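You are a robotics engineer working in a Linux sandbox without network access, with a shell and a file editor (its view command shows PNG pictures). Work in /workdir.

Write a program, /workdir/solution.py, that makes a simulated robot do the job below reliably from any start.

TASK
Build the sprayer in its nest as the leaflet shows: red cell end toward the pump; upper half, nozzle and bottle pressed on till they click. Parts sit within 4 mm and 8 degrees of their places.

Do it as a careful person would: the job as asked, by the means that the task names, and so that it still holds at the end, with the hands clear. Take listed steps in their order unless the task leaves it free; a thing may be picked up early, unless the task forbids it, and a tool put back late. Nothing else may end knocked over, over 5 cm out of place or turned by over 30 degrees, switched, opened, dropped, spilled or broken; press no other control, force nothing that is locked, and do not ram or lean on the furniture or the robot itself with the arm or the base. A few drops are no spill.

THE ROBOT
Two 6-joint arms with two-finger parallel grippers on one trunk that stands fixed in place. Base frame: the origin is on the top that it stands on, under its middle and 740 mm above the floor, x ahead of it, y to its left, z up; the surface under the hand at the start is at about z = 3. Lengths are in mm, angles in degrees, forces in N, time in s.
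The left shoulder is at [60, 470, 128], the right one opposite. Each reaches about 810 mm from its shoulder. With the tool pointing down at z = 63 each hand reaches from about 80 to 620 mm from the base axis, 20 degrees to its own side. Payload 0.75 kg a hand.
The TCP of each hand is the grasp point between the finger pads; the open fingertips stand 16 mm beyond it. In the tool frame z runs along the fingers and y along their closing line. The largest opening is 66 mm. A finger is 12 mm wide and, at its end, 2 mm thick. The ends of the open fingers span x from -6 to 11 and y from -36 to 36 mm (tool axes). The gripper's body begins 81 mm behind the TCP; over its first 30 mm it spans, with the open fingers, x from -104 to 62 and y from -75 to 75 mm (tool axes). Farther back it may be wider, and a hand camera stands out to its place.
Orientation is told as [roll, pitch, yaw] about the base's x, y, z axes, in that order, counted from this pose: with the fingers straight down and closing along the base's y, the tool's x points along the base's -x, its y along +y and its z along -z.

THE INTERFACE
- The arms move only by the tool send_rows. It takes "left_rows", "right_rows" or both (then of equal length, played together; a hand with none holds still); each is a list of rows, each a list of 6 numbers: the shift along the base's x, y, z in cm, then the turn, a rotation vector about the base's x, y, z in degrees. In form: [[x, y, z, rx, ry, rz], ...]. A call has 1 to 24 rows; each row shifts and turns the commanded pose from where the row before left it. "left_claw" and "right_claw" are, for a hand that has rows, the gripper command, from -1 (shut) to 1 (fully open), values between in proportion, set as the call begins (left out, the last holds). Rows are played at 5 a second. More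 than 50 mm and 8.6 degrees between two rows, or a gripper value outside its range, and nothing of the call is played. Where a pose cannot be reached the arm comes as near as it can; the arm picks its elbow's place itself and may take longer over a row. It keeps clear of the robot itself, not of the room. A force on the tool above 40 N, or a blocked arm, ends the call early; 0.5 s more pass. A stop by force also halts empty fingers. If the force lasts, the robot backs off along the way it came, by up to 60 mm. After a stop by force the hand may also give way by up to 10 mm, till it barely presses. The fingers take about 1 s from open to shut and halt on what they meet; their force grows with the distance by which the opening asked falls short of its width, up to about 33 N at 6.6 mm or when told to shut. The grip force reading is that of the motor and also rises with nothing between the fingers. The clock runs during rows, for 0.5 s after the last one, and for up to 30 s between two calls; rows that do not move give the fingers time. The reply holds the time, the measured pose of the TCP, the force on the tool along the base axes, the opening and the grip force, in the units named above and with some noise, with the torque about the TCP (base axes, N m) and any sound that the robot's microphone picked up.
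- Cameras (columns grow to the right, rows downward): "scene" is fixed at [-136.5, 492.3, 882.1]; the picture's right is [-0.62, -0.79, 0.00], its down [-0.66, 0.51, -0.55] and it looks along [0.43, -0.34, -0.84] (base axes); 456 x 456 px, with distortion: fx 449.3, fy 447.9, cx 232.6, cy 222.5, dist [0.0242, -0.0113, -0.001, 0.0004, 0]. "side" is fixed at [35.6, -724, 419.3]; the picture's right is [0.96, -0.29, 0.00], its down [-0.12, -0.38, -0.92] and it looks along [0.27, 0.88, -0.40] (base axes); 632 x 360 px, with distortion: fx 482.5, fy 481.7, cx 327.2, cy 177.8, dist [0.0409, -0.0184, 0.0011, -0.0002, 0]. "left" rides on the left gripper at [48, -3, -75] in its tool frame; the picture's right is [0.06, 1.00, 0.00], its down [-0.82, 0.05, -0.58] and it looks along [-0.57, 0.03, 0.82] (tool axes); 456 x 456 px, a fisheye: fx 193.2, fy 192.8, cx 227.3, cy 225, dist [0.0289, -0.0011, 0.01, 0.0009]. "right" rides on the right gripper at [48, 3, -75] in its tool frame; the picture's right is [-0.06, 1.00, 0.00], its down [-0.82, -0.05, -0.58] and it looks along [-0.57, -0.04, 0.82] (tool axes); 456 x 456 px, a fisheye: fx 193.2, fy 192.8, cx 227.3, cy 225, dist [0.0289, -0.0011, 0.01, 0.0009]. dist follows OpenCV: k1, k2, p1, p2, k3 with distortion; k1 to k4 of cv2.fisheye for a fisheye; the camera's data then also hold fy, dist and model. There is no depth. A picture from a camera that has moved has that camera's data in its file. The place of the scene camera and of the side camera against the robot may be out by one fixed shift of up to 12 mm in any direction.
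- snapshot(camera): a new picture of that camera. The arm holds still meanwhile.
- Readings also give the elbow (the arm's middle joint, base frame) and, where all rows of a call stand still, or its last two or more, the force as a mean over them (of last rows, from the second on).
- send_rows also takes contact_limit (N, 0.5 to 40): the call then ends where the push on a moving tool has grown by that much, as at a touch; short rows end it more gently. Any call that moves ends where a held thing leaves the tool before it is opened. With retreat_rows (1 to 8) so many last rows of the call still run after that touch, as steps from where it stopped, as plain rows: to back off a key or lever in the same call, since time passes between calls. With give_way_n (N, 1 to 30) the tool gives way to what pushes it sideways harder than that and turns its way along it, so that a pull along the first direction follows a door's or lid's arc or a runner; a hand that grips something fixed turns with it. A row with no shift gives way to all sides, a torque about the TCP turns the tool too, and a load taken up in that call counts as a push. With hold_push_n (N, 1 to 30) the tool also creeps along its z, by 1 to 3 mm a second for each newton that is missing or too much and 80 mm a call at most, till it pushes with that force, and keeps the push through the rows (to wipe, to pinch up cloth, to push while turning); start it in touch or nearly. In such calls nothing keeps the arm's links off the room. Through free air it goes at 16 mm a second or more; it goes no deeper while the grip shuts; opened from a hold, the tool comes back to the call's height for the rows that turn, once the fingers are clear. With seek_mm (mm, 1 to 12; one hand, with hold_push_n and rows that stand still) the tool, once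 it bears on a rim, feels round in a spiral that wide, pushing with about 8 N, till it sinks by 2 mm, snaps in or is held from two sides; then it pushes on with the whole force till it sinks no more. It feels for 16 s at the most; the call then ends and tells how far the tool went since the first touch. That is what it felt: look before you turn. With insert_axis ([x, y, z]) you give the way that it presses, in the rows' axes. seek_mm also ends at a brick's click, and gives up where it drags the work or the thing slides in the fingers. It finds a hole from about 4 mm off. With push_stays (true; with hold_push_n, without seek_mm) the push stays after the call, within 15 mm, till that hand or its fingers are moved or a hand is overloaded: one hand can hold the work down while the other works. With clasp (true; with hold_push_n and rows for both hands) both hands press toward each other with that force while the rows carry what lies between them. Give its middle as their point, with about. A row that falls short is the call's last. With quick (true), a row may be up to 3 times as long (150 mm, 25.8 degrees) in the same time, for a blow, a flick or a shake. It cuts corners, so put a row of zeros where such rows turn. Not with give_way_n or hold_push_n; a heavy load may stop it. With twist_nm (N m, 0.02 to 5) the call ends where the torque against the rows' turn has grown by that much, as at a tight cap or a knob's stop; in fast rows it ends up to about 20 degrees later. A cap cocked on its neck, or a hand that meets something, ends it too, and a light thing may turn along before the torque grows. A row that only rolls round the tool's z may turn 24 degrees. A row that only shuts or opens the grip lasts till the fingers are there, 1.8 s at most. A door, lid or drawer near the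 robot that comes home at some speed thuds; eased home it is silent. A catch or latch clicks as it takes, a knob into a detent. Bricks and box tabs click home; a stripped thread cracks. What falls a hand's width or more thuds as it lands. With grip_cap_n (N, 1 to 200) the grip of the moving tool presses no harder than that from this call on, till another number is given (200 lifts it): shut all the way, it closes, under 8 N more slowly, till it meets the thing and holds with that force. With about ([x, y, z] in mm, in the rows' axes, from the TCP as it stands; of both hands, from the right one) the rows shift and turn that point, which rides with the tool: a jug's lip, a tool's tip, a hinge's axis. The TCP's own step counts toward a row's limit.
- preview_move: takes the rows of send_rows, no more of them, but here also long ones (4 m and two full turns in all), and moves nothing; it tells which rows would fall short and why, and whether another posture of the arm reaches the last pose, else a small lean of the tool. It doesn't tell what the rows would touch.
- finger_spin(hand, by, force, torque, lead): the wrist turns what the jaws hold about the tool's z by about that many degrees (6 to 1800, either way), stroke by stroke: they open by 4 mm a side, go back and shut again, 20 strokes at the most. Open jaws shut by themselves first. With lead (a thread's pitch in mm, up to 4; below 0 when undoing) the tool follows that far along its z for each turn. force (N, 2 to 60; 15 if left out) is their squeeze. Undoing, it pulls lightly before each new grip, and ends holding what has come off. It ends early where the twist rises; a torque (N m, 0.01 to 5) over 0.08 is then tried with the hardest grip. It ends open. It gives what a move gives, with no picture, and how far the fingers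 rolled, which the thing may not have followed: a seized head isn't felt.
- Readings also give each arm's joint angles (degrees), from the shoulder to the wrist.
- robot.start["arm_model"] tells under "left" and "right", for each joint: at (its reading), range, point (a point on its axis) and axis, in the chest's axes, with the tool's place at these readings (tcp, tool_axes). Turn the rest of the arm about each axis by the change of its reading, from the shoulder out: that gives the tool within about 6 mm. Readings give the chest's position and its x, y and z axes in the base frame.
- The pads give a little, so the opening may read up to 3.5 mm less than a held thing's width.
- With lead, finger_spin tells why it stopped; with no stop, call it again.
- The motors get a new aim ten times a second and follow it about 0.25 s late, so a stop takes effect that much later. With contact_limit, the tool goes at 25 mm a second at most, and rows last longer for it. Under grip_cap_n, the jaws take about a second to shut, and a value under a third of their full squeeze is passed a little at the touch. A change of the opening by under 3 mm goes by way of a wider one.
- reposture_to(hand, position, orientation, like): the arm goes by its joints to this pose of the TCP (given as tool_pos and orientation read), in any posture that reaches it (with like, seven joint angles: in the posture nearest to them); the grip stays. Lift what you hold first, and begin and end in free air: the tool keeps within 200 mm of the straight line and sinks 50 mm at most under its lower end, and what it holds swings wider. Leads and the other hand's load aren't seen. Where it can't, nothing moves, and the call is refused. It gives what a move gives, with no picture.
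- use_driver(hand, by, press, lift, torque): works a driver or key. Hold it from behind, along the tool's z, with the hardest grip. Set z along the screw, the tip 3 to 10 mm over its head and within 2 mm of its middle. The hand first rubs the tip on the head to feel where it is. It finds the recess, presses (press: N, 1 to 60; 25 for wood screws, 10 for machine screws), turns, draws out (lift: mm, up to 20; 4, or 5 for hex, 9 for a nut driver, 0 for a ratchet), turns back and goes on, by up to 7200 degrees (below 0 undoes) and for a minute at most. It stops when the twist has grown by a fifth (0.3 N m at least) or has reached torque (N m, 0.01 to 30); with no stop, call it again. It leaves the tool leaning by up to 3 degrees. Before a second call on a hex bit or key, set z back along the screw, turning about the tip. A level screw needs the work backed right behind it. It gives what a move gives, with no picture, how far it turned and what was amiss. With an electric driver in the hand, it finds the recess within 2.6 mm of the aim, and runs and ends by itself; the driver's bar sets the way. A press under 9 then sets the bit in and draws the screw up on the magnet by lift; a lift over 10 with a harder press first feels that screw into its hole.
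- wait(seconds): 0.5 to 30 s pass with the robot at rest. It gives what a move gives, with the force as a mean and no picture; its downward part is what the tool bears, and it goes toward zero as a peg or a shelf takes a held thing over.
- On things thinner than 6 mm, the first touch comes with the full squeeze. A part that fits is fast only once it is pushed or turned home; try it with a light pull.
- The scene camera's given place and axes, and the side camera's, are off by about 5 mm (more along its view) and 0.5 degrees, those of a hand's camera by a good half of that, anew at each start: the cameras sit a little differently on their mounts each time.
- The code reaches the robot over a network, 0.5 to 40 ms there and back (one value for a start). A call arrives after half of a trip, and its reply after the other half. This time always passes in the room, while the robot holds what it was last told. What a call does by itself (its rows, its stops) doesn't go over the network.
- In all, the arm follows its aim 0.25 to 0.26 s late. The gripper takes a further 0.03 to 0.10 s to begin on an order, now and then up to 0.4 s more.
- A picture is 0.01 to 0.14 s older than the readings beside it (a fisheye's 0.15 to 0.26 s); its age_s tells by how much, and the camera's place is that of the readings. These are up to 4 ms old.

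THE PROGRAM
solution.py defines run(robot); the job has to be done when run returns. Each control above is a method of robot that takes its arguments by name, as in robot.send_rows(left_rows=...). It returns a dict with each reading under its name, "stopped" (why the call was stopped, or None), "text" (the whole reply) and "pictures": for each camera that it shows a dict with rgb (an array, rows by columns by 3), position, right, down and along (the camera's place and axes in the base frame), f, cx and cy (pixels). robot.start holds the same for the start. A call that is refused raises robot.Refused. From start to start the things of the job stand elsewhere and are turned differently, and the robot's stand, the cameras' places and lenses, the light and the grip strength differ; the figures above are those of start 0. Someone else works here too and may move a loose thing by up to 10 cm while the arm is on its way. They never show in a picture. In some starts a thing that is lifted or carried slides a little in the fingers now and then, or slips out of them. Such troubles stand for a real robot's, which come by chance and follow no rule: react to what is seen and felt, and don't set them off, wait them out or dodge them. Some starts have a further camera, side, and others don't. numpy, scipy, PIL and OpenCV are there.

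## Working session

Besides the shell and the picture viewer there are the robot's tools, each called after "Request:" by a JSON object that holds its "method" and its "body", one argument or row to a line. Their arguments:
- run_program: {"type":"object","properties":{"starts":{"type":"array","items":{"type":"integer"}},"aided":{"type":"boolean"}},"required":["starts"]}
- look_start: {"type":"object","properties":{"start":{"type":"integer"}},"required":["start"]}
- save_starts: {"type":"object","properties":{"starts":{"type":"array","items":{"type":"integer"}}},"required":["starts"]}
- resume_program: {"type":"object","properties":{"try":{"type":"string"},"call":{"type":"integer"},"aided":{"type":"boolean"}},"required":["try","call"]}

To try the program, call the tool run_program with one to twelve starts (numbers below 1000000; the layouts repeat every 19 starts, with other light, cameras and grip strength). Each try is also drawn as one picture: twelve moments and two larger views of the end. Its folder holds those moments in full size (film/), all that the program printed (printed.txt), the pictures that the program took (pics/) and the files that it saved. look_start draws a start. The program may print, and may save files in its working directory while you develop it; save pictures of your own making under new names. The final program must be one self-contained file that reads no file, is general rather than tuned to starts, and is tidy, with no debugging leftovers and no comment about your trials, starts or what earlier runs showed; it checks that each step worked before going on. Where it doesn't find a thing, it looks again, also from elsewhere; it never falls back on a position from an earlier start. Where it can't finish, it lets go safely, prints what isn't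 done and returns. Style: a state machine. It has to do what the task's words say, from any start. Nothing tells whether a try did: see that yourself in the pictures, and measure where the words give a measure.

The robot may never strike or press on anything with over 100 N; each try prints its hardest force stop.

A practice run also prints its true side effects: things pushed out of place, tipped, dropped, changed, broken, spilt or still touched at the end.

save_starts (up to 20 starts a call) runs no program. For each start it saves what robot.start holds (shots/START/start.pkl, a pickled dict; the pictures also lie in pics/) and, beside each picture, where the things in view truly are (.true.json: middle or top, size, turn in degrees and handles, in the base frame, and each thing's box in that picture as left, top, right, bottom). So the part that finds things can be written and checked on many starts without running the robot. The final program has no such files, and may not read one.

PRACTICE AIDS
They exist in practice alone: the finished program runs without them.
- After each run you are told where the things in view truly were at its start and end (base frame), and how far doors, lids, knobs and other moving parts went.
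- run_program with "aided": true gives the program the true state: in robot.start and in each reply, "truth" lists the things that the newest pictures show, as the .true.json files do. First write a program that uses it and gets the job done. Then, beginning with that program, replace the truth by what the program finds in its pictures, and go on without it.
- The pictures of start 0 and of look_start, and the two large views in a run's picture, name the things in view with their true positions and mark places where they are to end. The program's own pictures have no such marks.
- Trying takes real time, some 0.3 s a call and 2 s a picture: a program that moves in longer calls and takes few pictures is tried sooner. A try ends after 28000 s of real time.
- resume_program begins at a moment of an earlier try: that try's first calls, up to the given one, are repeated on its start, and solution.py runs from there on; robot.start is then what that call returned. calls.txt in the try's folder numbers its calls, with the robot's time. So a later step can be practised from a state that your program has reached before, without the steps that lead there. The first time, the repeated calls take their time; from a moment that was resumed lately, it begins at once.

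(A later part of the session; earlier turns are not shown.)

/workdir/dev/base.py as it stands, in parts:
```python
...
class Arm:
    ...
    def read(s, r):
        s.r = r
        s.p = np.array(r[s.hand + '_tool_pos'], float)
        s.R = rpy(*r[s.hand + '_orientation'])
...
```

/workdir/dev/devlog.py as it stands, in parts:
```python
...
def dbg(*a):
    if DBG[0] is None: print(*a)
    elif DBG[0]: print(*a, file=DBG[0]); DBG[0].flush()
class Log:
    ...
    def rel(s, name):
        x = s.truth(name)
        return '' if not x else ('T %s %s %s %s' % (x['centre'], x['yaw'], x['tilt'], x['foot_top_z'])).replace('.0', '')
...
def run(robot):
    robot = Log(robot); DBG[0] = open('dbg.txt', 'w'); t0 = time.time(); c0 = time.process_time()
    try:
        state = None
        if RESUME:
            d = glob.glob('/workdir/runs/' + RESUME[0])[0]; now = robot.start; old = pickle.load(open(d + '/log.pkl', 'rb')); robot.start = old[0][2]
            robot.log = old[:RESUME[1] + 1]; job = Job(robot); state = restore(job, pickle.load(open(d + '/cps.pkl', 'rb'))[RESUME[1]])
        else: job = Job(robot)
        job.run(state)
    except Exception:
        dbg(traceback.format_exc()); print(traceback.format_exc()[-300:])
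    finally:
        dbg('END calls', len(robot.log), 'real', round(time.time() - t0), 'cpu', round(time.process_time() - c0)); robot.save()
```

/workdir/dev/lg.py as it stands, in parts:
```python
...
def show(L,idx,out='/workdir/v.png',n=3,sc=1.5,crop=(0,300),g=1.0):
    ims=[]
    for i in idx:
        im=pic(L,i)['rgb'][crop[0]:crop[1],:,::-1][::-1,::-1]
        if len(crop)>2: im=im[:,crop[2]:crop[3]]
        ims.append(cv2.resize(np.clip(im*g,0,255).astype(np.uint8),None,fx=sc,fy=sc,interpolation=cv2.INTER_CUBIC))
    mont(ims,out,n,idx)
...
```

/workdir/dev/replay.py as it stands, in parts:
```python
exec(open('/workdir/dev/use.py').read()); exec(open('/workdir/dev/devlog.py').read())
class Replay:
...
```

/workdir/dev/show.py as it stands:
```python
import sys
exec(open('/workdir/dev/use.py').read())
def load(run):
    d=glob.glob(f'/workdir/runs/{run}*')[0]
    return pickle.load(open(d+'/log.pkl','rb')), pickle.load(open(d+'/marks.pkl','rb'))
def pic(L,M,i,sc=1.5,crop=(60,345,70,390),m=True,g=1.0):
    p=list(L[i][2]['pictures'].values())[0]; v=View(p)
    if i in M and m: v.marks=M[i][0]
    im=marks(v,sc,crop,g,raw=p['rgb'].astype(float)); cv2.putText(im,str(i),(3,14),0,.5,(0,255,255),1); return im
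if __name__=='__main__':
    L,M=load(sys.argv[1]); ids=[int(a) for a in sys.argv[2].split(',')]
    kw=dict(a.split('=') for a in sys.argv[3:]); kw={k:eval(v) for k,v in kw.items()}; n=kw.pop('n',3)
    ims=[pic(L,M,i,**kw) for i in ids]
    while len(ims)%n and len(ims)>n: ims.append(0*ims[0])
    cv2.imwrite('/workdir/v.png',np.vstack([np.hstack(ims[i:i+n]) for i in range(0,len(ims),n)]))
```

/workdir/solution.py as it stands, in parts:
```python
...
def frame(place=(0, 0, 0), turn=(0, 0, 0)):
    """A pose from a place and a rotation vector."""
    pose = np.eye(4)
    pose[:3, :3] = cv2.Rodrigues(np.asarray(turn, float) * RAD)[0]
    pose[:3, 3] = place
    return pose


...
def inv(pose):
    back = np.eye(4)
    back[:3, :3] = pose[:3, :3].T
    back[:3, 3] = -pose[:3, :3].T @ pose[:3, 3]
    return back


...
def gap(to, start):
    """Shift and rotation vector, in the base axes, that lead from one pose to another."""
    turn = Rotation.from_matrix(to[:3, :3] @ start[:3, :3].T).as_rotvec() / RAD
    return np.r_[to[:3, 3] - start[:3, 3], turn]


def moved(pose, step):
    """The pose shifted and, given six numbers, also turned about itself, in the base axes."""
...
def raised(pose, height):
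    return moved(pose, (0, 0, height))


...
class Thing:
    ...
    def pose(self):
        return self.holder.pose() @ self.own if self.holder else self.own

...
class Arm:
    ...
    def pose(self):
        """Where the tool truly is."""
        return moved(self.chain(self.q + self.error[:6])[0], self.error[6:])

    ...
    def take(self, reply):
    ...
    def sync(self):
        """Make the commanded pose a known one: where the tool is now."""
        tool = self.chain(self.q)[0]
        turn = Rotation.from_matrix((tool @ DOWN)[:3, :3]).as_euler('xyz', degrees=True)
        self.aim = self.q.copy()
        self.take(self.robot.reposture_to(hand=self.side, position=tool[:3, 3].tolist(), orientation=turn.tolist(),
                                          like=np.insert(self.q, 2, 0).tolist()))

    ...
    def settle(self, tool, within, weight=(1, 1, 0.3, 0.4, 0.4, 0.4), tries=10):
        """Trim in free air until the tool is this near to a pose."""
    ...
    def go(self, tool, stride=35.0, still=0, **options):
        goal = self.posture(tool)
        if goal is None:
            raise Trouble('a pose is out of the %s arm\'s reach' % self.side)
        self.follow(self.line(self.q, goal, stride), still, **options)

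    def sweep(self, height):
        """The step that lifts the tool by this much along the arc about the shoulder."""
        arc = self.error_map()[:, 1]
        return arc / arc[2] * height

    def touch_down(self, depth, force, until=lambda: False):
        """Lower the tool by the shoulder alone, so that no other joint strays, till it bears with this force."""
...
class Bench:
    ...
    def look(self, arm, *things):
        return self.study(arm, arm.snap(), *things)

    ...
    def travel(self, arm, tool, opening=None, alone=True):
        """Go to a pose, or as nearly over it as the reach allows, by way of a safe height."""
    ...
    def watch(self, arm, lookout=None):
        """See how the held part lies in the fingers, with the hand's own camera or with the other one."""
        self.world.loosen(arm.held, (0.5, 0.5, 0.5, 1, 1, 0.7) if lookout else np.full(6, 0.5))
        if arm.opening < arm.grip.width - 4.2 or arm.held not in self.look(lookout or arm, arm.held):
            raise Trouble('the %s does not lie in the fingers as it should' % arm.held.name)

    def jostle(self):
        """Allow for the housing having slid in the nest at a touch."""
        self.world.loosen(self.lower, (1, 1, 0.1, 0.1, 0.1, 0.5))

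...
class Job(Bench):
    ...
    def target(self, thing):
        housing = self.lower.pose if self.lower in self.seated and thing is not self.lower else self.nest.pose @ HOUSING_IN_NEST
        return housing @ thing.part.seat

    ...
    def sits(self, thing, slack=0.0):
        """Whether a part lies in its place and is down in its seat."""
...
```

View /workdir/runs/033_start25/film.png

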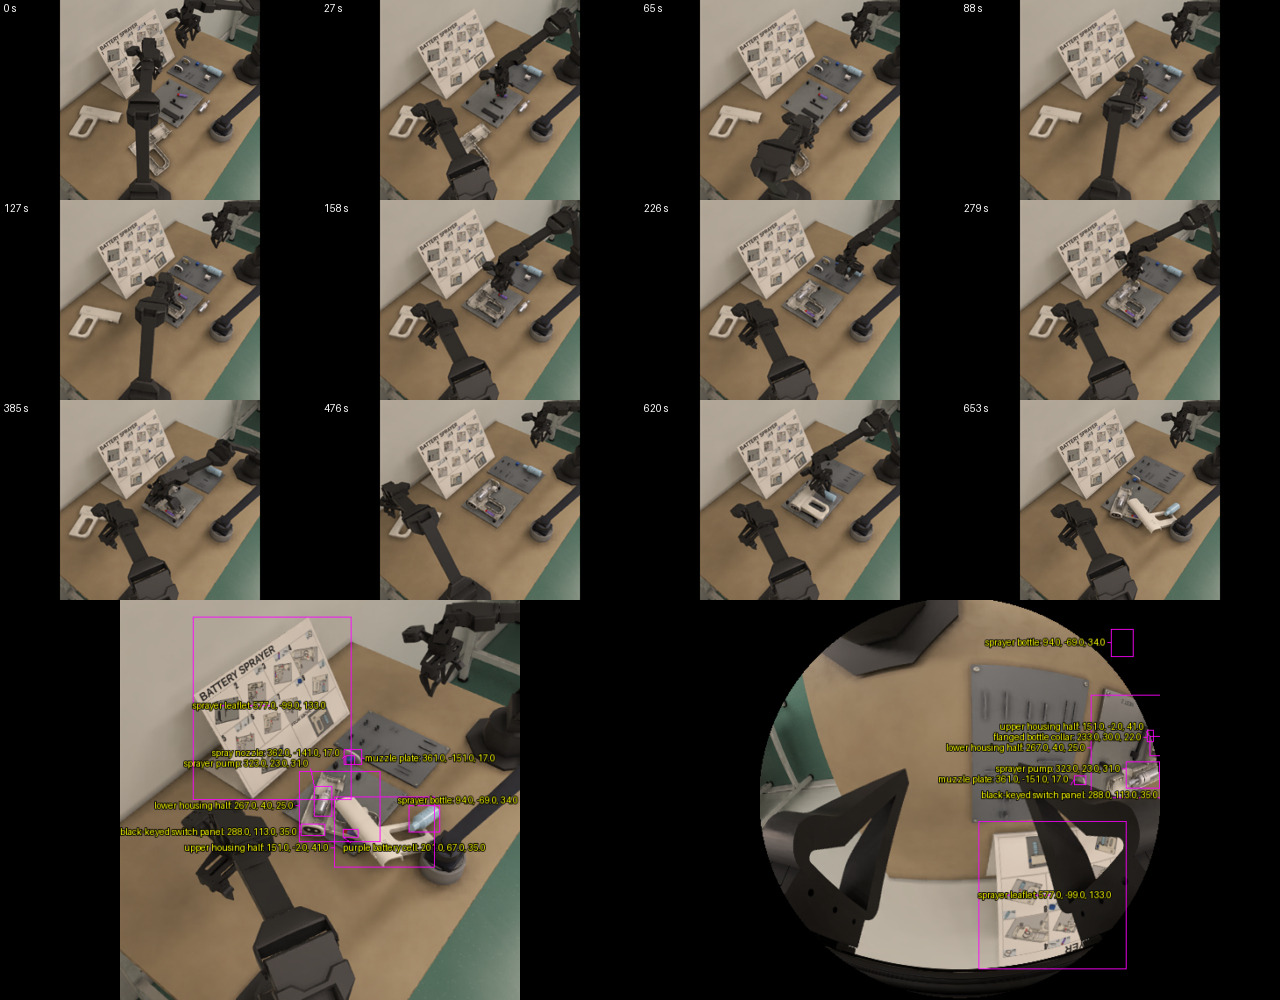

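```bash
cd /workdir; for s in 24 22 27 20; do echo == $s; grep "offset muzzle\|offset switch\|offset collar\|SETBACK\|gripped [ms]" runs/033_start$s/dbg.txt | sed 's/   offset //; s/  */ /g' | cut -c1-110 | head -24; done
```

```text
== 24
collar [ 0.3 0. 0.3 0. 0.4 -0.4] T [366, -28, 28] -89 89 [13, 42]
collar [-0.6 -0. 0.3 0. 0.1 -0. ] T [366, -28, 28] -90 90 [13, 42]
 gripped muzzle plate 4.6 [ 1.2 -0. -0.6 -0.2 -0.2 0.2]
muzzle plate [ 0. 0.3 2. -0.4 -0.1 -0.1] T [394, -69, 28] 0 89 [11, 45]
muzzle plate [-0.5 -0.1 2. -0.9 0.5 0. ] T [394, -70, 28] 0 88 [11, 45]
muzzle plate [ 0.3 0.8 2.5 0. -0.2 -0.3] T [395, -69, 28] 0 90 [11, 45]
muzzle plate [-1.1 -0.7 2. -0.7 1. 0.3] T [393, -71, 28] 0 89 [10, 45]
muzzle plate [ 0. 0.8 2.5 0.1 -0.6 -0.3] T [395, -69, 28] 0 89 [11, 45]
muzzle plate [-0.4 -0.4 2.6 -0.4 0.8 0.1] T [395, -70, 28] 0 89 [11, 46]
muzzle plate [-0.1 1.1 2.5 -0.6 -0.6 0. ] T [395, -68, 28] 0 89 [11, 45]
muzzle plate [-0.3 -0.3 2.5 -0.7 0.3 0. ] T [395, -70, 28] 0 89 [11, 45]
SETBACK the muzzle plate does not go down into its seat
muzzle plate [-0.6 -0.4 2.3 -0.6 0.2 -0. ] T [395, -70, 28] 0 89 [11, 45]
muzzle plate [-0. 1.1 2.5 0. 0.2 -0.2] T [395, -68, 28] 0 89 [11, 45]
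muzzle plate [-0.5 -0.2 2.1 -0.1 0.9 0.1] T [395, -69, 28] 1 89 [11, 45]
muzzle plate [-0.2 2.6 2.5 0.7 -0.1 -0.2] T [395, -67, 28] 0 90 [11, 45]
muzzle plate [-0.1 -0.2 2.8 -0.7 0.5 -0.2] T [395, -70, 28] 0 89 [11, 45]
muzzle plate [-0.6 -0.6 2.4 -0.4 0.2 0.4] T [395, -70, 28] 1 89 [11, 45]
muzzle plate [-0.2 -0.2 3. -1.5 -0.2 0.3] T [395, -70, 28] 1 88 [11, 46]
muzzle plate [-0.2 0.4 3.1 -1.1 -1.7 -0. ] T [395, -69, 28] 0 88 [10, 46]
SETBACK the muzzle plate does not go down into its seat
muzzle plate [-0.3 0.1 3. -0.4 -0.6 0. ] T [395, -70, 28] 0 89 [10, 45]
muzzle plate [-0.5 0.2 3. -0.8 0.2 -0.3] T [395, -70, 28] 0 88 [11, 45]
muzzle plate [-0.4 1. 3.4 0.1 -0.6 0.2] T [395, -69, 28] 0 89 [10, 45]
== 22
SETBACK the lower half does not lie in the fingers as it should
SETBACK the lower half lies badly in its seat
collar [-0.1 -0.1 0.5 0. 0.2 -0.1] T [216, -77, 28] -90 89 [13, 42]
collar [-0.6 -0.1 0.5 -0. -0. 0.4] T [216, -77, 28] -90 90 [13, 42]
 gripped muzzle plate 4.9 [ 0.1 -0.3 -0.4 0.1 0. 0.1]
muzzle plate [ 0.1 0. 1. -0.9 -0.7 -0.1] T [243, -118, 28] 0 90 [11, 45]
muzzle plate [-0.1 -0.5 1.3 -0.5 -0.6 0.1] T [243, -118, 28] 0 90 [11, 45]
 gripped switch panel 5.2 [ 0.1 -0.4 -0.2 -0. -0.2 0. ]
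switch panel [ 0.1 1.5 3.5 -0.2 0.4 0.6] T [243, 77, 30] 1 90 [13, 47]
switch panel [ 0.1 0.3 1.5 -0.9 -0.2 -0.2] T [243, 74, 28] 0 89 [11, 45]
switch panel [-0.1 0. 1.6 -0. -0.6 0.2] T [244, 75, 28] 0 90 [11, 45]
switch panel [ 0.4 2.4 4.1 -0.1 0.1 0.4] T [244, 76, 30] 0 90 [13, 47]
switch panel [-0.1 -1. 1.4 -0.8 0.4 0.1] T [243, 72, 28] 0 90 [10, 45]
switch panel [-0.3 -1.2 2.9 -0.4 -0.3 0.2] T [243, 71, 29] 0 90 [12, 46]
switch panel [-0.2 -0.9 1.5 -0.1 0.3 0.3] T [243, 71, 28] 0 90 [10, 45]
switch panel [-0.1 -1. 1.6 -0.6 -0.1 0.3] T [243, 71, 28] 0 90 [10, 45]
SETBACK the switch panel does not go down into its seat
switch panel [-0.5 -1. 1.5 -0.7 0.6 -0.1] T [242, 72, 28] 0 90 [10, 45]
switch panel [-0.3 2.1 4. 0.6 -0.5 -0.1] T [244, 76, 30] 0 91 [13, 47]
switch panel [-0.6 0.7 1.7 -0.3 -0.1 0.5] T [244, 75, 28] 0 90 [10, 45]
switch panel [-0.4 0.9 1.7 0.1 -0. 0.3] T [244, 75, 28] 0 90 [11, 44]
switch panel [ 0.1 1.1 1.9 -0.2 -0.5 0.3] T [245, 75, 28] 0 89 [10, 45]
switch panel [ 0. 0.5 2. -0.5 0.1 0.1] T [244, 74, 28] 0 89 [11, 45]
switch panel [ 0.3 0.7 1.9 0.1 -0.9 0.4] T [245, 74, 28] 0 90 [11, 45]
== 27
collar [0.3 0.2 0.5 0. 0.2 0.1] T [318, -75, 28] -89 90 [13, 42]
collar [ 0.3 -0. -0.3 0. 0.2 0.3] T [317, -75, 28] -89 90 [14, 42]
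 gripped muzzle plate 4.6 [-0.8 -0.8 -1.1 -0.1 0.1 0.1]
muzzle plate [ 0. 1.9 2.8 0.2 -0.5 -0.3] T [344, -114, 29] 1 92 [12, 46]
muzzle plate [-0.2 2.4 5. 0.5 0.1 -0.2] T [345, -113, 29] 1 92 [12, 47]
muzzle plate [-0.5 -0.9 2.6 -0. 0.2 0. ] T [344, -117, 28] 1 92 [10, 45]
muzzle plate [ 0.1 -0.1 2.4 0.4 0.3 0.1] T [345, -116, 28] 1 92 [11, 46]
muzzle plate [ 0.2 -1.3 1.8 -0.5 0.1 -0. ] T [345, -117, 28] 1 91 [11, 46]
muzzle plate [ 0.1 -2. 1.4 -0.5 0.3 0.2] T [345, -117, 28] 1 91 [11, 46]
muzzle plate [-0.2 0.1 2.6 -1.2 -0.4 -0. ] T [345, -115, 30] 1 90 [12, 47]
muzzle plate [-0.3 1.5 2.4 0.4 0. 0.1] T [344, -114, 30] 2 92 [12, 47]
SETBACK the muzzle plate does not go down into its seat
muzzle plate [-0.2 -0.3 2.6 0.4 0.3 -0.1] T [344, -115, 30] 1 92 [12, 48]
muzzle plate [-0.3 0.6 2.3 -0.4 0.3 0.3] T [344, -115, 30] 2 91 [12, 48]
muzzle plate [-0.1 1.9 2.3 1. -0.3 0. ] T [345, -113, 30] 1 92 [12, 48]
muzzle plate [-0.2 -0.7 2.3 -0.5 0.3 0.1] T [344, -116, 30] 1 91 [12, 48]
muzzle plate [-0.1 -0.6 2.2 -0.9 0.1 0.3] T [345, -116, 30] 1 91 [12, 48]
muzzle plate [-0.6 -0.6 -0. -0.2 0.2 0.3] T [344, -116, 28] 1 91 [10, 46]
muzzle plate [-0.7 -0.7 0.2 1.1 0.3 0.2] T [344, -116, 28] 1 91 [10, 46]
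 gripped switch panel 5.0 [ 0.1 -0.7 -0.9 1.2 -0.4 0.2]
SETBACK a pose is out of the right arm's reach
SETBACK a pose is out of the right arm's reach
SETBACK a pose is out of the right arm's reach
SETBACK a pose is out of the right arm's reach
== 20
SETBACK the right arm was stopped: stopped in row 3 (right hand): the held thing left the tool; the commanded 
collar [-0.3 0.1 -0. -0. -0.6 -0.2] T [316, -78, 28] -90 90 [13, 42]
collar [-0.6 0.1 -0.1 -0. -0.4 0.2] T [316, -78, 28] -90 90 [13, 42]
 gripped muzzle plate 4.4 [ 0.2 0.2 0.5 0. -0.2 0. ]
muzzle plate [-0.1 -0.1 1.7 -0.6 -0. 0.3] T [343, -119, 28] 0 90 [11, 45]
muzzle plate [-0. 1.9 3.8 0.2 0.1 -0.4] T [344, -118, 29] 0 91 [12, 46]
muzzle plate [ 0.2 0. 2.2 -0.2 0.2 -0.5] T [345, -120, 28] 0 90 [11, 45]
muzzle plate [-0.5 -0.1 2. -0.4 0.9 0. ] T [343, -121, 28] 0 90 [10, 45]
muzzle plate [ 0. 0. 2.1 -0.3 -0.9 -0.3] T [344, -121, 28] 0 90 [11, 44]
muzzle plate [-0.2 -0. 1.9 -0.2 0.1 -0.2] T [344, -121, 28] 0 90 [10, 45]
muzzle plate [-0.1 0.5 2.1 -0.2 0.2 -0.4] T [344, -120, 28] 0 90 [10, 45]
muzzle plate [ 0.7 0.3 3.1 -0.6 0.1 -0.4] T [345, -120, 29] 0 90 [11, 46]
SETBACK the muzzle plate does not go down into its seat
muzzle plate [ 0. 0.3 1. -0.7 -0.1 -0.3] T [344, -121, 28] 0 90 [11, 45]
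muzzle plate [-0. -0.9 1.3 -0.3 -0.1 -0.3] T [344, -121, 28] 0 90 [11, 45]
 gripped switch panel 5.1 [ 0.6 0.6 -0.9 0. 0.1 0.3]
switch panel [-0.3 -0.5 1.2 -0.4 1.1 0.2] T [344, 72, 28] 0 89 [11, 45]
switch panel [ 0.1 -0.4 0.7 -0.6 -0.2 -0.3] T [344, 71, 28] -1 89 [10, 45]
switch panel [ 0.3 -0.7 0.2 -0.3 -0.3 -0.1] T [344, 71, 28] -1 90 [11, 45]
collar [-0.2 -0.1 0.4 -0. -0.3 0.4] T [315, -80, 28] -91 90 [14, 42]
muzzle plate [ 1.3 -0.7 0.7 -0.3 0.5 0.4] T [342, -121, 28] -1 90 [11, 45]
switch panel [ 0.7 -0.8 0.2 -0.5 -0.5 -0.1] T [344, 71, 28] -1 90 [11, 45]
SETBACK the upper half lies badly in its seat
SETBACK the upper half lies badly in its seat
```

```bash
cd /workdir; mkdir -p old; mv exp*.py e.py m_*.png mask.png old/ 2>/dev/null; grep -n "STATE lay muzzle" runs/033_start24/dbg.txt | head -1
python - <<'E'
s=open('/workdir/dev/devlog.py').read()
s=s.replace("        job.run(state)\n","        (experiment(job) if 'experiment' in globals() else job.run(state))\n")
open('/workdir/dev/devlog.py','w').write(s)
E
cat > mk.sh <<'E'
#!/bin/sh
cd /workdir; cat src/[a-h]_*.py dev/devlog.py $3 > solution.py; [ -n "$1" ] && echo "RESUME = ('$1', $2)" >> solution.py; python -m py_compile solution.py
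E
cat > x1.py <<'E'
def experiment(b):
    arm, thing = b.arm, b.thing; part = thing.part; R = b.robot
    def tool(h, dy=0, dx=0): return raised(b.target(thing) @ frame((dx, dy, 0)), h) @ inv(thing.own)
    b.travel(arm, tool(30)); b.watch(arm); arm.go(tool(17), 15, still=1)
    for dy in (0, 2, -2, 3, -3, 1.5, -1.5):
        arm.go(tool(9), 10, still=2); b.watch(arm)
        arm.settle(moved(tool(0, dy), arm.sweep(6)), 0.5, (1, 1, .25, .2, .2, .2))
        arm.touch_down(13, 3); b.jostle(); b.watch(arm); dbg('DY', dy); b.sits(thing); dbg('   lower', R.rel('lower half'))
        p0 = arm.pose(); t0 = R.log[-2][2]['clock']
        r = R.send_rows(**{arm.side + '_rows': [[0.] * 6] * 3}, hold_push_n=8, seek_mm=3, insert_axis=[0, 0, -1]); arm.take(r)
        dbg('   SEEK', r['stopped'], '|', [l for l in r['text'].split('\n') if not l.startswith(('left', 'right', 'chest', 'clock'))], round(r['clock'] - t0, 1), gap(arm.pose(), p0).round(1))
        b.jostle(); b.jostle(); b.look(arm, thing); b.sits(thing); dbg('   lower', R.rel('lower half'))
        arm.take(R.send_rows(**{arm.side + '_rows': [[0, 0, .5, 0, 0, 0]] * 6 + [[0.] * 6] * 2})); arm.sync(); b.watch(arm)
E
N=$(grep "STATE lay muzzle" runs/033_start24/dbg.txt | head -1 | awk '{print $NF}'); ./mk.sh 033_start24 $N x1.py; echo $N
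```

```text
206:STATE lay muzzle plate call 220
220
```

Request:
{"method": "resume_program", "body": {
  "try": "033_start24",
  "call": 220,
  "aided": true
}}

```text
start 24: the program ran to its end; ended at 533 s after 111 calls; force stops 0; side effects: sg plate is still touched; sg plate does not stay where it was left; picture: runs/034_start24/film.png
truly, at the start (base frame, mm): lower housing half middle [367.0, 294.0, 8.0], turned -101.0 degrees; sprayer pump middle [370.0, -22.0, 20.0], turned 140.0 degrees; purple battery cell middle [227.0, -378.0, 7.0], turned 74.0 degrees; flanged bottle collar middle [280.0, -211.0, 20.0], turned -90.0 degrees; black-keyed switch panel middle [445.0, -175.0, 23.0], turned 0.0 degrees; muzzle plate middle [445.0, -251.0, 23.0], turned 0.0 degrees; upper housing half middle [644.0, 303.0, 10.0], turned 29.0 degrees; spray nozzle middle [384.0, -277.0, 15.0], turned 0.0 degrees; sprayer bottle middle [289.0, -272.0, 24.0], turned -90.0 degrees; sprayer leaflet middle [634.0, -70.0, 133.0], turned -90.0 degrees
truly, at the end (base frame, mm): lower housing half middle [333.0, 29.0, 18.0], turned -91.0 degrees; sprayer pump middle [393.0, 27.0, 28.0], turned -91.0 degrees; purple battery cell middle [295.0, 110.0, 23.0], turned -90.0 degrees; flanged bottle collar middle [365.0, -30.0, 28.0], turned -91.0 degrees; black-keyed switch panel middle [445.0, -175.0, 23.0], turned 0.0 degrees; muzzle plate middle [390.0, -81.0, 31.0], turned -1.0 degrees; upper housing half middle [644.0, 303.0, 10.0], turned 29.0 degrees; spray nozzle middle [384.0, -277.0, 15.0], turned 0.0 degrees; sprayer bottle middle [289.0, -272.0, 24.0], turned -90.0 degrees; sprayer leaflet middle [634.0, -70.0, 133.0], turned -90.0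 degrees
```

```bash
cd /workdir; grep -v "look\|settle" runs/034*/dbg.txt | sed 's/  */ /g' | cut -c1-330
```

```text
 touch 3.5 F -3.7 7.55 lag 1.3
DY 0
 offset muzzle plate [-0.8 0.6 2.3 -0.3 0.7 0. ] T [392, -69, 28] 0 89 [10, 45]
 lower T [333, 30, 18] -90 0 [8, 28]
 SEEK None | ['the right tool went since the first touch: [0.1, 0.0, -0.5]'] 16.9 [ 0.3 0.2 -0.6 0.6 -0.5 0.1]
 offset muzzle plate [-0.5 0.7 2. 0.3 0.1 -0.1] T [392, -68, 28] 0 90 [11, 45]
 lower T [333, 30, 18] -90 0 [8, 28]
 touch 2.8 F 2.1 8.11 lag 1.0
DY 2
 offset muzzle plate [-0.1 2.4 2.7 0.3 -0.1 -0.4] T [394, -66, 28] 0 89 [11, 45]
 lower T [333, 32, 18] -89 0 [8, 28]
 SEEK None | ['the right tool went since the first touch: [0.0, 1.6, -0.4]'] 16.8 [ 0.1 1.5 -0.3 -0.6 -1.3 -0.8]
 widened muzzle plate (0.42857142857142855, 0.5833333333333334)
 offset muzzle plate [-0.7 2.6 3.7 -2.3 0.4 -0.6] T [394, -65, 28] 0 87 [11, 45]
 lower T [333, 32, 18] -89 0 [8, 28]
 touch 2.6 F 1.7 7.4 lag 1.0
DY -2
 offset muzzle plate [-0.8 -2.1 3.6 -0.8 0.6 0.2] T [395, -71, 28] 0 89 [10, 45]
 lower T [334, 29, 18] -90 0 [8, 28]
 SEEK None | ['the right tool went since the first touch: [0.5, 0.4, -0.6]'] 16.8 [ 0.5 0.3 -0.4 0. -0.2 0.1]
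 offset muzzle plate [-0.5 -1.8 3. -0.8 0.7 0.4] T [395, -70, 28] 0 89 [10, 45]
 lower T [335, 29, 18] -90 0 [8, 28]
 touch 0.0 F 2.5 6.12 lag 1.2
DY 3
 offset muzzle plate [ 0. 3.9 5.2 1.4 -0.3 -0.5] T [395, -64, 30] 0 91 [12, 48]
 lower T [334, 32, 18] -89 0 [8, 28]
 SEEK None | ['the right tool went since the first touch: [-2.9, 0.8, -0.6]'] 16.8 [-3. 1. -0.8 -0. -0.9 -0.4]
 offset muzzle plate [-0.3 4.5 4.4 1.3 -1.1 -0.7] T [392, -64, 30] 0 90 [12, 48]
 lower T [333, 31, 18] -90 0 [8, 28]
 touch 1.0 F 1.4 5.22 lag 1.4
DY -3
 offset muzzle plate [-0.2 -1.4 4.9 -0. -0.4 -0.1] T [394, -70, 30] 0 90 [12, 48]
 lower T [334, 30, 18] -89 0 [8, 28]
 SEEK None | ['the right tool went since the first touch: [-2.7, 1.7, -2.9]'] 17.4 [-2.2 1.7 -2.8 -0.7 -0.6 -3. ]
 offset muzzle plate [-0. 0.5 2. -0.8 -1. -2.3] T [392, -68, 28] -2 88 [10, 46]
 lower T [332, 31, 18] -90 0 [8, 28]
 touch 2.3 F 1.9 6.59 lag 1.1
DY 1.5
 offset muzzle plate [-0.4 2.1 3.7 0.4 0.5 -0.2] T [392, -67, 30] -1 90 [12, 47]
 lower T [333, 30, 18] -90 0 [8, 28]
 SEEK None | ['the right tool went since the first touch: [2.1, -1.8, -2.0]'] 16.8 [ 2.5 -1.8 -2.1 0.1 -0. -0.6]
 offset muzzle plate [-0.4 -0. 1.8 0.5 0.4 -0.7] T [394, -69, 28] -1 91 [11, 45]
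 lower T [335, 31, 18] -90 0 [8, 28]
 touch 4.4 F -2.6 4.18 lag 1.1
DY -1.5
 offset muzzle plate [-0.6 -1.2 2.7 -0.7 0.2 -0.2] T [394, -70, 28] -1 90 [11, 45]
 lower T [334, 29, 18] -90 0 [8, 28]
 SEEK None | ['the right tool went since the first touch: [0.5, 0.9, 0.0]'] 17.2 [ 0.4 0.9 0.3 0.7 -0.7 0.6]
 offset muzzle plate [-0.5 0.1 2.7 0.1 -0.4 -0.2] T [394, -69, 28] 0 90 [10, 45]
 lower T [334, 30, 18] -90 0 [8, 28]
END calls 332 real 231 cpu 4
```

```bash
cd /workdir; grep "look" runs/034*/dbg.txt | head -8 | cut -c1-100; python - <<'E'
exec(open('/workdir/dev/show.py').read().split("if __name__")[0])
L,M=load('034_start24'); ids=sorted(M)
i=[k for k in ids if k>220]
a=[pic(L,M,k,sc=2.6,crop=(130,330,110,340),m=m) for k,m in ((i[2],False),(i[2],True))]
cv2.imwrite('/workdir/v.png',np.hstack(a))
E
```

```text
   look 222 r nest 0.88/0.17 lower half 0.70/0.33 muzzle plate 0.92/0.62
   look 225 r nest 0.84/0.14 lower half 0.62/0.22 muzzle plate 0.97/0.62
   look 237 r nest 0.94/0.13 lower half 0.57/0.24 muzzle plate 1.00/0.58
   look 239 r nest 0.89/0.14 lower half 0.70/0.24 muzzle plate 0.97/0.58
   look 242 r nest 0.92/0.13 lower half 0.38/0.22 muzzle plate 0.92/0.61
   look 244 r nest 0.95/0.15 lower half 0.34/0.20 muzzle plate 0.95/0.62
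   look 253 r nest 0.92/0.13 lower half 0.65/0.25 muzzle plate 1.00/0.58
   look 255 r nest 0.94/0.13 lower half 0.65/0.25 muzzle plate 1.00/0.64
```

View /workdir/v.png

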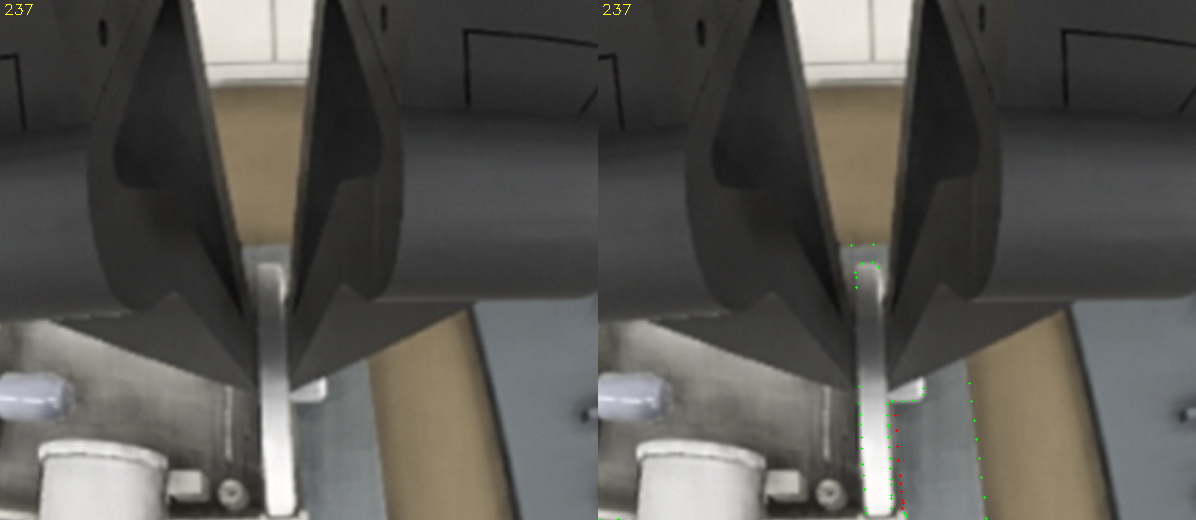

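```bash
cd /workdir; for s in 20 23 25; do echo == $s; awk '/STATE fetch upper/{f=1} /STATE fetch nozzle/{f=0} f' runs/033_start$s/dbg.txt | grep "offset\|HEARD\|SETB\|touch\|plan\|press" | sed 's/  */ /g' | cut -c1-120; done; python dev/show.py 033_start24 222,225,237 sc=1.4 "crop=(0,345,50,410)"
```

```text
== 20
 plan upper half 0.1 left (-66, 74.29599999999999, 7) 9 lean 0
 touch 6.8 F -1.7 7.67 lag 1.4
 offset upper half [ 0.5 1.8 2.9 -0.1 -0.7 0.5] T [284, -21, 39] -90 1 [28, 51]
 offset upper half [ 0.2 1.8 4.3 -0.7 -0.8 0.1] T [284, -21, 40] -90 0 [29, 51]
SETBACK the upper half lies badly in its seat
 plan upper half 0.1 left (-66, 74.29599999999999, 7) 9 lean 1
 HEARD snap 1
 touch 6.5 F -3.1 8.18 lag 1.4
 offset upper half [-0.1 0.3 1.9 -0.1 -0.2 -0.3] T [284, -19, 38] -90 0 [28, 48]
 offset upper half [-0. 2.5 2. -0.2 0. -0. ] T [284, -19, 38] -90 0 [28, 48]
SETBACK the upper half lies badly in its seat
 plan upper half 0.1 left (-66, 74.29599999999999, 7) 9 lean 0
 touch 7.8 F 4.3 11.94 lag 1.4
 offset upper half [-0.1 0.9 1.8 0.1 -0.4 0.1] T [285, -21, 38] -90 0 [28, 48]
 offset upper half [-0.6 1.6 1.8 0. -0.1 0.5] T [284, -21, 38] -90 0 [28, 48]
== 23
 plan upper half 0.2 left (-66, 74.29599999999999, 7) 9 lean 1
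 touch 4.2 F 2.8 10.12 lag 1.3
 offset upper half [-0.1 0.1 3.1 -0.6 -0.1 -0.2] T [234, -20, 40] -90 1 [28, 51]
 offset upper half [-0.2 1.6 2.3 -0.6 -0.1 -0.1] T [234, -20, 39] -90 0 [29, 49]
STATE press upper half call 295
 HEARD snap 1
 touch 7.0 F 2.6 3.91 lag 1.0
== 25
 plan upper half 0.1 left (-66, 74.29599999999999, 7) 9 lean 0
 touch 5.5 F -2.7 9.02 lag 1.6
 offset upper half [-0.1 -0.3 3.6 -0.7 -0.2 -0.4] T [285, -21, 39] -90 1 [28, 51]
 HEARD snap 1
 touch 5.8 F -2.7 7.95 lag 1.6
 offset upper half [-0.1 0.5 2.4 -0.2 -0.2 0.2] T [285, -21, 38] -89 0 [28, 49]
 offset upper half [ 0.8 1.4 2. -0.2 0.1 0. ] T [285, -21, 38] -89 0 [28, 48]Traceback (most recent call last):
  File "/workdir/dev/show.py", line 13, in <module>
    ims=[pic(L,M,i,**kw) for i in ids]
         ~~~^^^^^^^^^^^^
  File "/workdir/dev/show.py", line 7, in pic
    p=list(L[i][2]['pictures'].values())[0]; v=View(p)
      ~~~~~~~~~~~~~~~~~~~~~~~~~~~~~~~~~~^^^
IndexError: list index out of range
```

View /workdir/v.png

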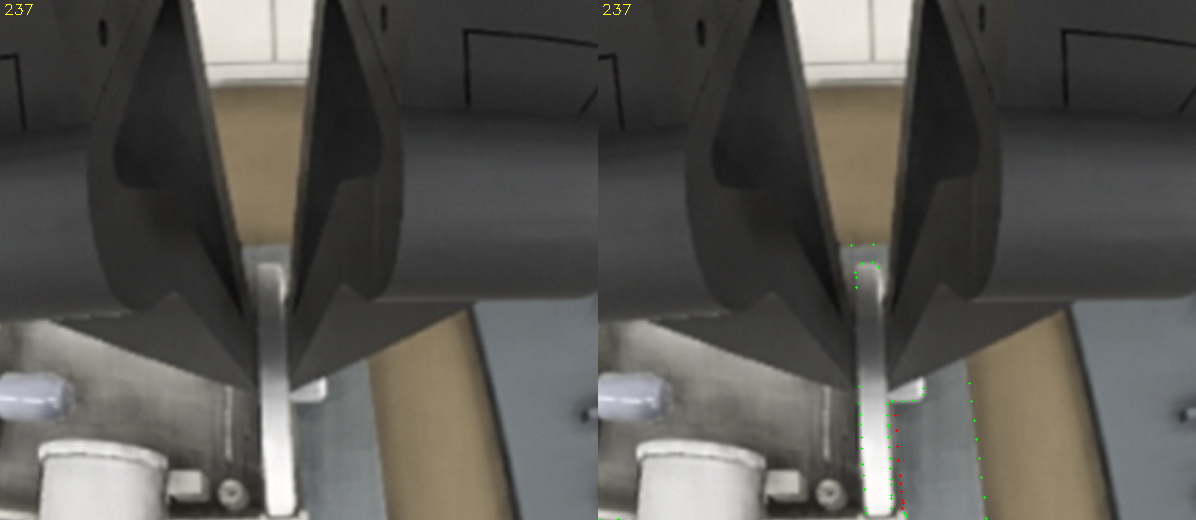

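```bash
cd /workdir; grep -n -B8 -A22 "^CUT" runs/033_start20/dbg.txt | sed 's/  */ /g' | cut -c1-150; grep -n -B6 -A24 "does not lie" runs/033_start22/dbg.txt | sed 's/  */ /g' | cut -c1-130 | grep -v settle
```

```text
169-STATE choose cell call 99
170-STATE fetch pump call 99
171- plan pump 0.2 right (0, 0, 0) 9 lean 1
172- look 101 r nest 1.00/0.11 lower half 0.47/0.13 pump 0.89/1.00
173- look 103 r nest 1.00/0.07 pump 0.86/1.00
174- settle 0 [ 0.7 -0.2 -1. -0.4 0.1 0.3]
175- settle 1 [-0.6 -0.5 -0.2 0.1 0.1 -0.1]
176- gripped pump 23.2 [-0.8 0.7 -1.7 0. -0.4 0.5]
177:CUT right stopped in row 3 (right hand): the held thing left the tool; the commanded pose is now the measured one []
178-SETBACK the right arm was stopped: stopped in row 3 (right hand): the held thing left the tool; the commanded pose is now the measured one
179-STATE recover pump call 109
180-STATE choose pump call 112
181-STATE find pump call 112
182- look 114 r nest 0.92/0.43 lower half 0.84/0.38
183- guess 114 upper half 0.48 [209. -45. 8.] 179 0.49/0.50 mark 0.2
184- guess 114 upper half 0.43 [ 267. -208. 6.] 89 0.54/0.64 mark 1.3
185- guess 114 pump 0.94 [ 118. -182. 11.] 115 0.98/1.00 mark 2.1
186-STATE choose pump call 114
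187-STATE fetch pump call 114
188- plan pump 0.2 right (0, 0, 0) 9 lean 2
189- look 116 r nest 0.90/0.14 pump 0.89/1.00
190- look 118 r nest 0.81/0.11 pump 0.89/1.00
191- settle 0 [-0.2 -0.4 -0.2 -0.1 -0.3 -0. ]
192- settle 1 [0.1 0.9 0.8 0.3 0.3 0.1]
193- gripped pump 23.1 [ 0.1 -0. -0.9 0.3 0.1 -0.1]
194- look 124 r nest 0.91/0.15 pump 0.82/0.78
195-STATE lay pump call 124
196- look 127 r nest 0.97/0.24 lower half 0.78/0.64 pump 0.81/0.79
197- look 130 r nest 1.00/0.20 lower half 0.79/0.51 pump 0.73/0.80
198- settle 1 [ 0.1 -0. 1.6 -0.3 -0.8 0.2]
199-STATE check pump call 135
123- look 57 l nest 0.82/0.16 lower half 0.67/0.46
125- touch 0.8 F 1.2 8.54 lag 1.1
126- look 67 l nest 0.82/0.17 lower half 0.66/0.47
127- offset lower half [ 1. 0.1 7. -1.3 -0.5 0.9] T [185, -23, 27] -89 3 [10, 44]
128- look 69 l nest 0.89/0.16 lower half 0.40/0.47
129:SETBACK the lower half does not lie in the fingers as it should
130-STATE recover lower half call 69
131-STATE lay lower half call 72
132- widened lower half (0.4645669291338583, 0.45195729537366547)
133- look 74 l nest 0.83/0.17 lower half 0.63/0.46
134- look 77 l nest 0.88/0.14 lower half 0.63/0.46
136- look 79 l nest 0.86/0.12 lower half 0.77/0.48
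138- touch 6.0 F 7.9 13.75 lag 1.8
139- widened lower half (0.6428571428571429, 0.45652173913043476)
140- look 96 l nest 0.88/0.12 lower half 0.78/0.47
141- offset lower half [ 1.9 0.6 4.2 0.6 -1.9 0.7] T [186, -21, 20] -89 2 [8, 33]
142-STATE check lower half call 100
143- look 101 l nest 0.90/0.30 lower half 0.64/0.76
144- offset lower half [ 1.4 0.1 3.5 -1.6 0.4 0.5] T [184, -21, 18] -90 0 [8, 28]
145-SETBACK the lower half lies badly in its seat
146-STATE recover lower half call 101
147-STATE choose lower half call 103
148-STATE fetch lower half call 103
149- plan lower half 0.1 left (-66, 74.29599999999999, -6.5) 9 lean 2
150- widened lower half (0.7239263803680982, 0.6626016260162602)
151- look 105 l nest 0.91/0.29 lower half 0.85/0.67
152- look 107 l nest 0.98/0.15 lower half 0.80/0.65
```

```bash
cd /workdir; python dev/show.py 033_start25 466,470,508,519 sc=1.8 n=2 "crop=(40,345,70,390)"
```

```text
Traceback (most recent call last):
  File "/workdir/dev/show.py", line 13, in <module>
    ims=[pic(L,M,i,**kw) for i in ids]
         ~~~^^^^^^^^^^^^
  File "/workdir/dev/show.py", line 7, in pic
    p=list(L[i][2]['pictures'].values())[0]; v=View(p)
      ~~~~~~~~~~~~~~~~~~~~~~~~~~~~~~~~~~^^^
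IndexError: list index out of range
```

```bash
cd /workdir; awk '/STATE fetch nozzle/{f=1} /STATE fetch bottle/{f=0} f' runs/033_start25/dbg.txt | sed 's/  */ /g' | cut -c1-110;  for s in 20 23; do awk '/STATE push nozzle/{f=1} f' runs/033_start$s/dbg.txt | grep -v "settle\|push \[" | sed 's/  */ /g' | cut -c1-110; done
```

```text
STATE fetch nozzle call 452
 plan nozzle 2.1 right (0, -1, 0) 7 lean 17
 look 456 r nest 1.00/0.23 nozzle 0.98/1.00
 look 458 r nest 0.97/0.13 nozzle 1.00/1.00
 settle 0 [ 0.4 -0. -0.5 0.2 0.1 0.1]
 settle 0 [-0.1 0.1 0.3 0.2 0.2 0.2]
 gripped nozzle 16.2 [ 0. -0.9 -0. 0.3 0.3 -0. ]
 look 463 r nest 0.98/0.20 nozzle 0.91/0.61
STATE push nozzle call 463
 look 465 r nest 0.97/0.32 lower half 0.78/0.41 nozzle 0.92/0.60
 look 467 r nest 1.00/0.27 lower half 0.66/0.37 nozzle 0.94/0.60
 settle 0 [ 0.1 0.7 1.4 0.3 -0.5 0.1]
 look 469 r nest 1.00/0.26 lower half 0.68/0.35 nozzle 0.91/0.60
 settle 7 [-0.5 -0.1 -0.3 -0.6 0.5 0.2]
 offset nozzle [ 0.7 -12.8 0.4 0.6 -0. -0.2] T [346, -141, 30] 1 91 [20, 40]
 push [ -0.9 -12.8 -2.4 -0.1 0. -0.1] [-4.6 -4.3 0.1]
 push [-0.2 -8.5 -2.2 -0.1 0. 0.1] [-4.3 -4.8 0.3]
 push [-0. -5.1 -1.7 -0.3 0. 0.1] [-4.6 -5.5 0.7]
 push [-0. -3.6 -1.8 -0.3 0. 0.2] [-5.1 -6. 0.8]
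 push [ 0.1 -2.2 -1.5 -0.4 0. 0.1] [-5.1 -5.7 0.6]
 push [ 0.2 -1.3 -1.8 -0.5 0. 0.3] [-6.7 -8.2 2.7]
 push [ 0.5 -0.2 -1.8 -0.5 0. 0.3] [-7. -8.9 3.1]
 push [ 0.7 0.8 -1.6 -0.6 0. 0.3] [ -7.3 -10.6 4.3]
 HEARD snap 2
 push [ 0.6 3.4 -1.8 -0.6 0. 0.2] [-6.8 -9.6 4. ]
STATE release nozzle call 485
 look 487 r nest 0.98/0.24 lower half 0.57/0.41 nozzle 0.90/0.23
 overshoot -1.1980731167821699
 look 491 r nest 0.99/0.36 lower half 0.91/0.35 nozzle 1.00/0.69
 offset nozzle [-1. -1.8 -3.3 -0.1 0. 0.3] T [345, -126, 28] 1 92 [18, 38]
STATE choose nozzle call 491
STATE push nozzle call 473
 look 475 r nest 1.00/0.32 lower half 0.74/0.46 nozzle 0.94/0.65
 look 477 r nest 1.00/0.30 lower half 0.72/0.37 nozzle 0.89/0.67
 look 481 r nest 0.99/0.29 lower half 0.72/0.37 nozzle 0.89/0.67
 offset nozzle [ 0.2 -13. -1. -0.1 0. -0.1] T [345, -142, 28] -1 92 [17, 38]
 HEARD snap 2
STATE release nozzle call 499
 look 501 r nest 0.99/0.26 lower half 0.68/0.40 nozzle 0.90/0.26
 overshoot 0.26109192886358307
 look 505 r nest 0.99/0.36 lower half 0.88/0.42 nozzle 1.00/0.63
 offset nozzle [-0.6 -0. -2.1 -0.3 0. -0.6] T [345, -125, 28] 0 91 [17, 38]
STATE choose nozzle call 505
STATE fetch bottle call 505
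 plan bottle 2.1 right (-5, 0, 0) 9.0 lean 20
 look 507 r nest 0.88/0.48 bottle 1.00/1.00
 look 509 r nest 0.87/0.38 bottle 1.00/1.00
 gripped bottle 34.6 [ 0.2 0.9 -1.1 -0.4 0.2 -0. ]
 look 517 r nest 0.83/0.26 bottle 0.90/0.86
STATE push bottle call 517
 look 519 r nest 0.94/0.28 lower half 0.66/0.35 bottle 0.63/0.76
 look 521 r nest 0.96/0.25 lower half 0.41/0.27 bottle 0.58/0.77
 look 523 r nest 0.96/0.24 lower half 0.52/0.25 bottle 0.62/0.78
 offset bottle [-23. -0.7 -0.2 -0. 0.4 -0.2] T [247, -77, 27] -89 90 [8, 45]
 HEARD snap 3
STATE release bottle call 537
 look 539 r nest 0.98/0.20 lower half 0.59/0.26 bottle 0.59/0.65
 overshoot -0.17858160927722114
 look 543 r nest 0.99/0.32 lower half 0.78/0.64 bottle 0.60/0.81
 offset bottle [ 1.4 0.5 -0.2 -0. 0.2 -0.8] T [272, -76, 27] -89 91 [8, 46]
STATE choose bottle call 543
STATE review bottle call 543
 widened bottle (0.41304347826086957, 0.7540983606557377)
 look 545 r nest 0.92/0.41 lower half 0.77/0.93 nozzle 1.00/0.45 bottle 0.65/0.73
 offset nozzle [ 0.3 -0.9 -1.6 -0.4 0. -0.4] T [345, -125, 27] -1 93 [17, 38]
 offset bottle [ 1.2 0.1 -2.1 -0. -0. 0.9] T [272, -76, 27] -89 91 [8, 46]
 offset lower half [ 0. 2.7 0. -0. 0. 0.8] T [284, -18, 18] -89 0 [8, 28]
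STATE withdraw bottle call 545
END calls 548 real 836 cpu 36
STATE push nozzle call 315
 look 317 r nest 0.97/0.29 lower half 0.68/0.47 nozzle 0.98/0.55
 look 319 r nest 1.00/0.27 lower half 0.78/0.36 nozzle 0.92/0.56
 look 322 r nest 1.00/0.26 lower half 0.64/0.35 nozzle 0.96/0.56
 offset nozzle [ -0.1 -12.9 0.5 0.2 -0. -0.2] T [294, -139, 29] -1 89 [20, 39]
 HEARD snap 2
STATE release nozzle call 336
 look 338 r nest 1.00/0.16 lower half 0.64/0.39 nozzle 0.86/0.24
 overshoot 0.9488683930128339
 look 342 r nest 0.99/0.32 lower half 0.79/0.49 nozzle 1.00/0.72
 offset nozzle [-0.2 -2. -2.9 -0.2 0. -0.8] T [295, -126, 28] 0 91 [18, 37]
STATE choose nozzle call 342
STATE fetch bottle call 342
 plan bottle 3.5 right (-5, 0, 0) 9.0 lean 0
 look 344 r nest 0.99/0.49 bottle 1.00/1.00
 look 346 r nest 0.99/0.46 bottle 1.00/1.00
 gripped bottle 34.2 [-0.9 0.1 -0.3 -0. -0.4 -0.2]
 look 351 r nest 0.99/0.44 bottle 0.86/0.85
STATE push bottle call 351
 look 353 r nest 0.97/0.24 lower half 0.54/0.46 bottle 0.92/0.73
 look 355 r nest 0.92/0.18 lower half 0.54/0.39 bottle 0.85/0.73
 look 359 r nest 0.96/0.17 lower half 0.17/0.37 bottle 0.90/0.76
 offset bottle [-22.4 -0. -0.5 0. 0.7 0.1] T [198, -76, 26] -89 90 [7, 44]
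 HEARD snap 3
STATE release bottle call 372
 look 374 r nest 0.92/0.12 lower half 0.49/0.37 bottle 0.96/0.66
 overshoot 0.0038600491739303223
 look 378 r nest 0.97/0.24 lower half 0.67/0.65 bottle 1.00/0.79
 offset bottle [ 1.1 1.2 0.4 0. 0.3 -0.9] T [222, -76, 27] -90 91 [8, 46]
STATE choose bottle call 378
STATE review bottle call 378
 look 380 r nest 0.89/0.37 lower half 0.77/0.91 nozzle 1.00/0.48 bottle 0.86/0.78
 offset nozzle [ 0.2 -2.7 -2.6 -0.2 0. -0.9] T [295, -126, 28] -1 91 [18, 37]
 offset bottle [ 1.4 1.3 0.3 0. 0.1 -0.9] T [222, -76, 27] -90 91 [8, 46]
 offset lower half [-0.3 2.7 0. -0. 0. 0.8] T [234, -18, 18] -89 0 [8, 28]
STATE withdraw bottle call 380
END calls 383 real 598 cpu 22
```

```bash
cd /workdir; python dev/show.py 033_start25 469,502,508,519 sc=1.7 n=2 "crop=(40,345,60,400)"
```

```text
(no output)
```

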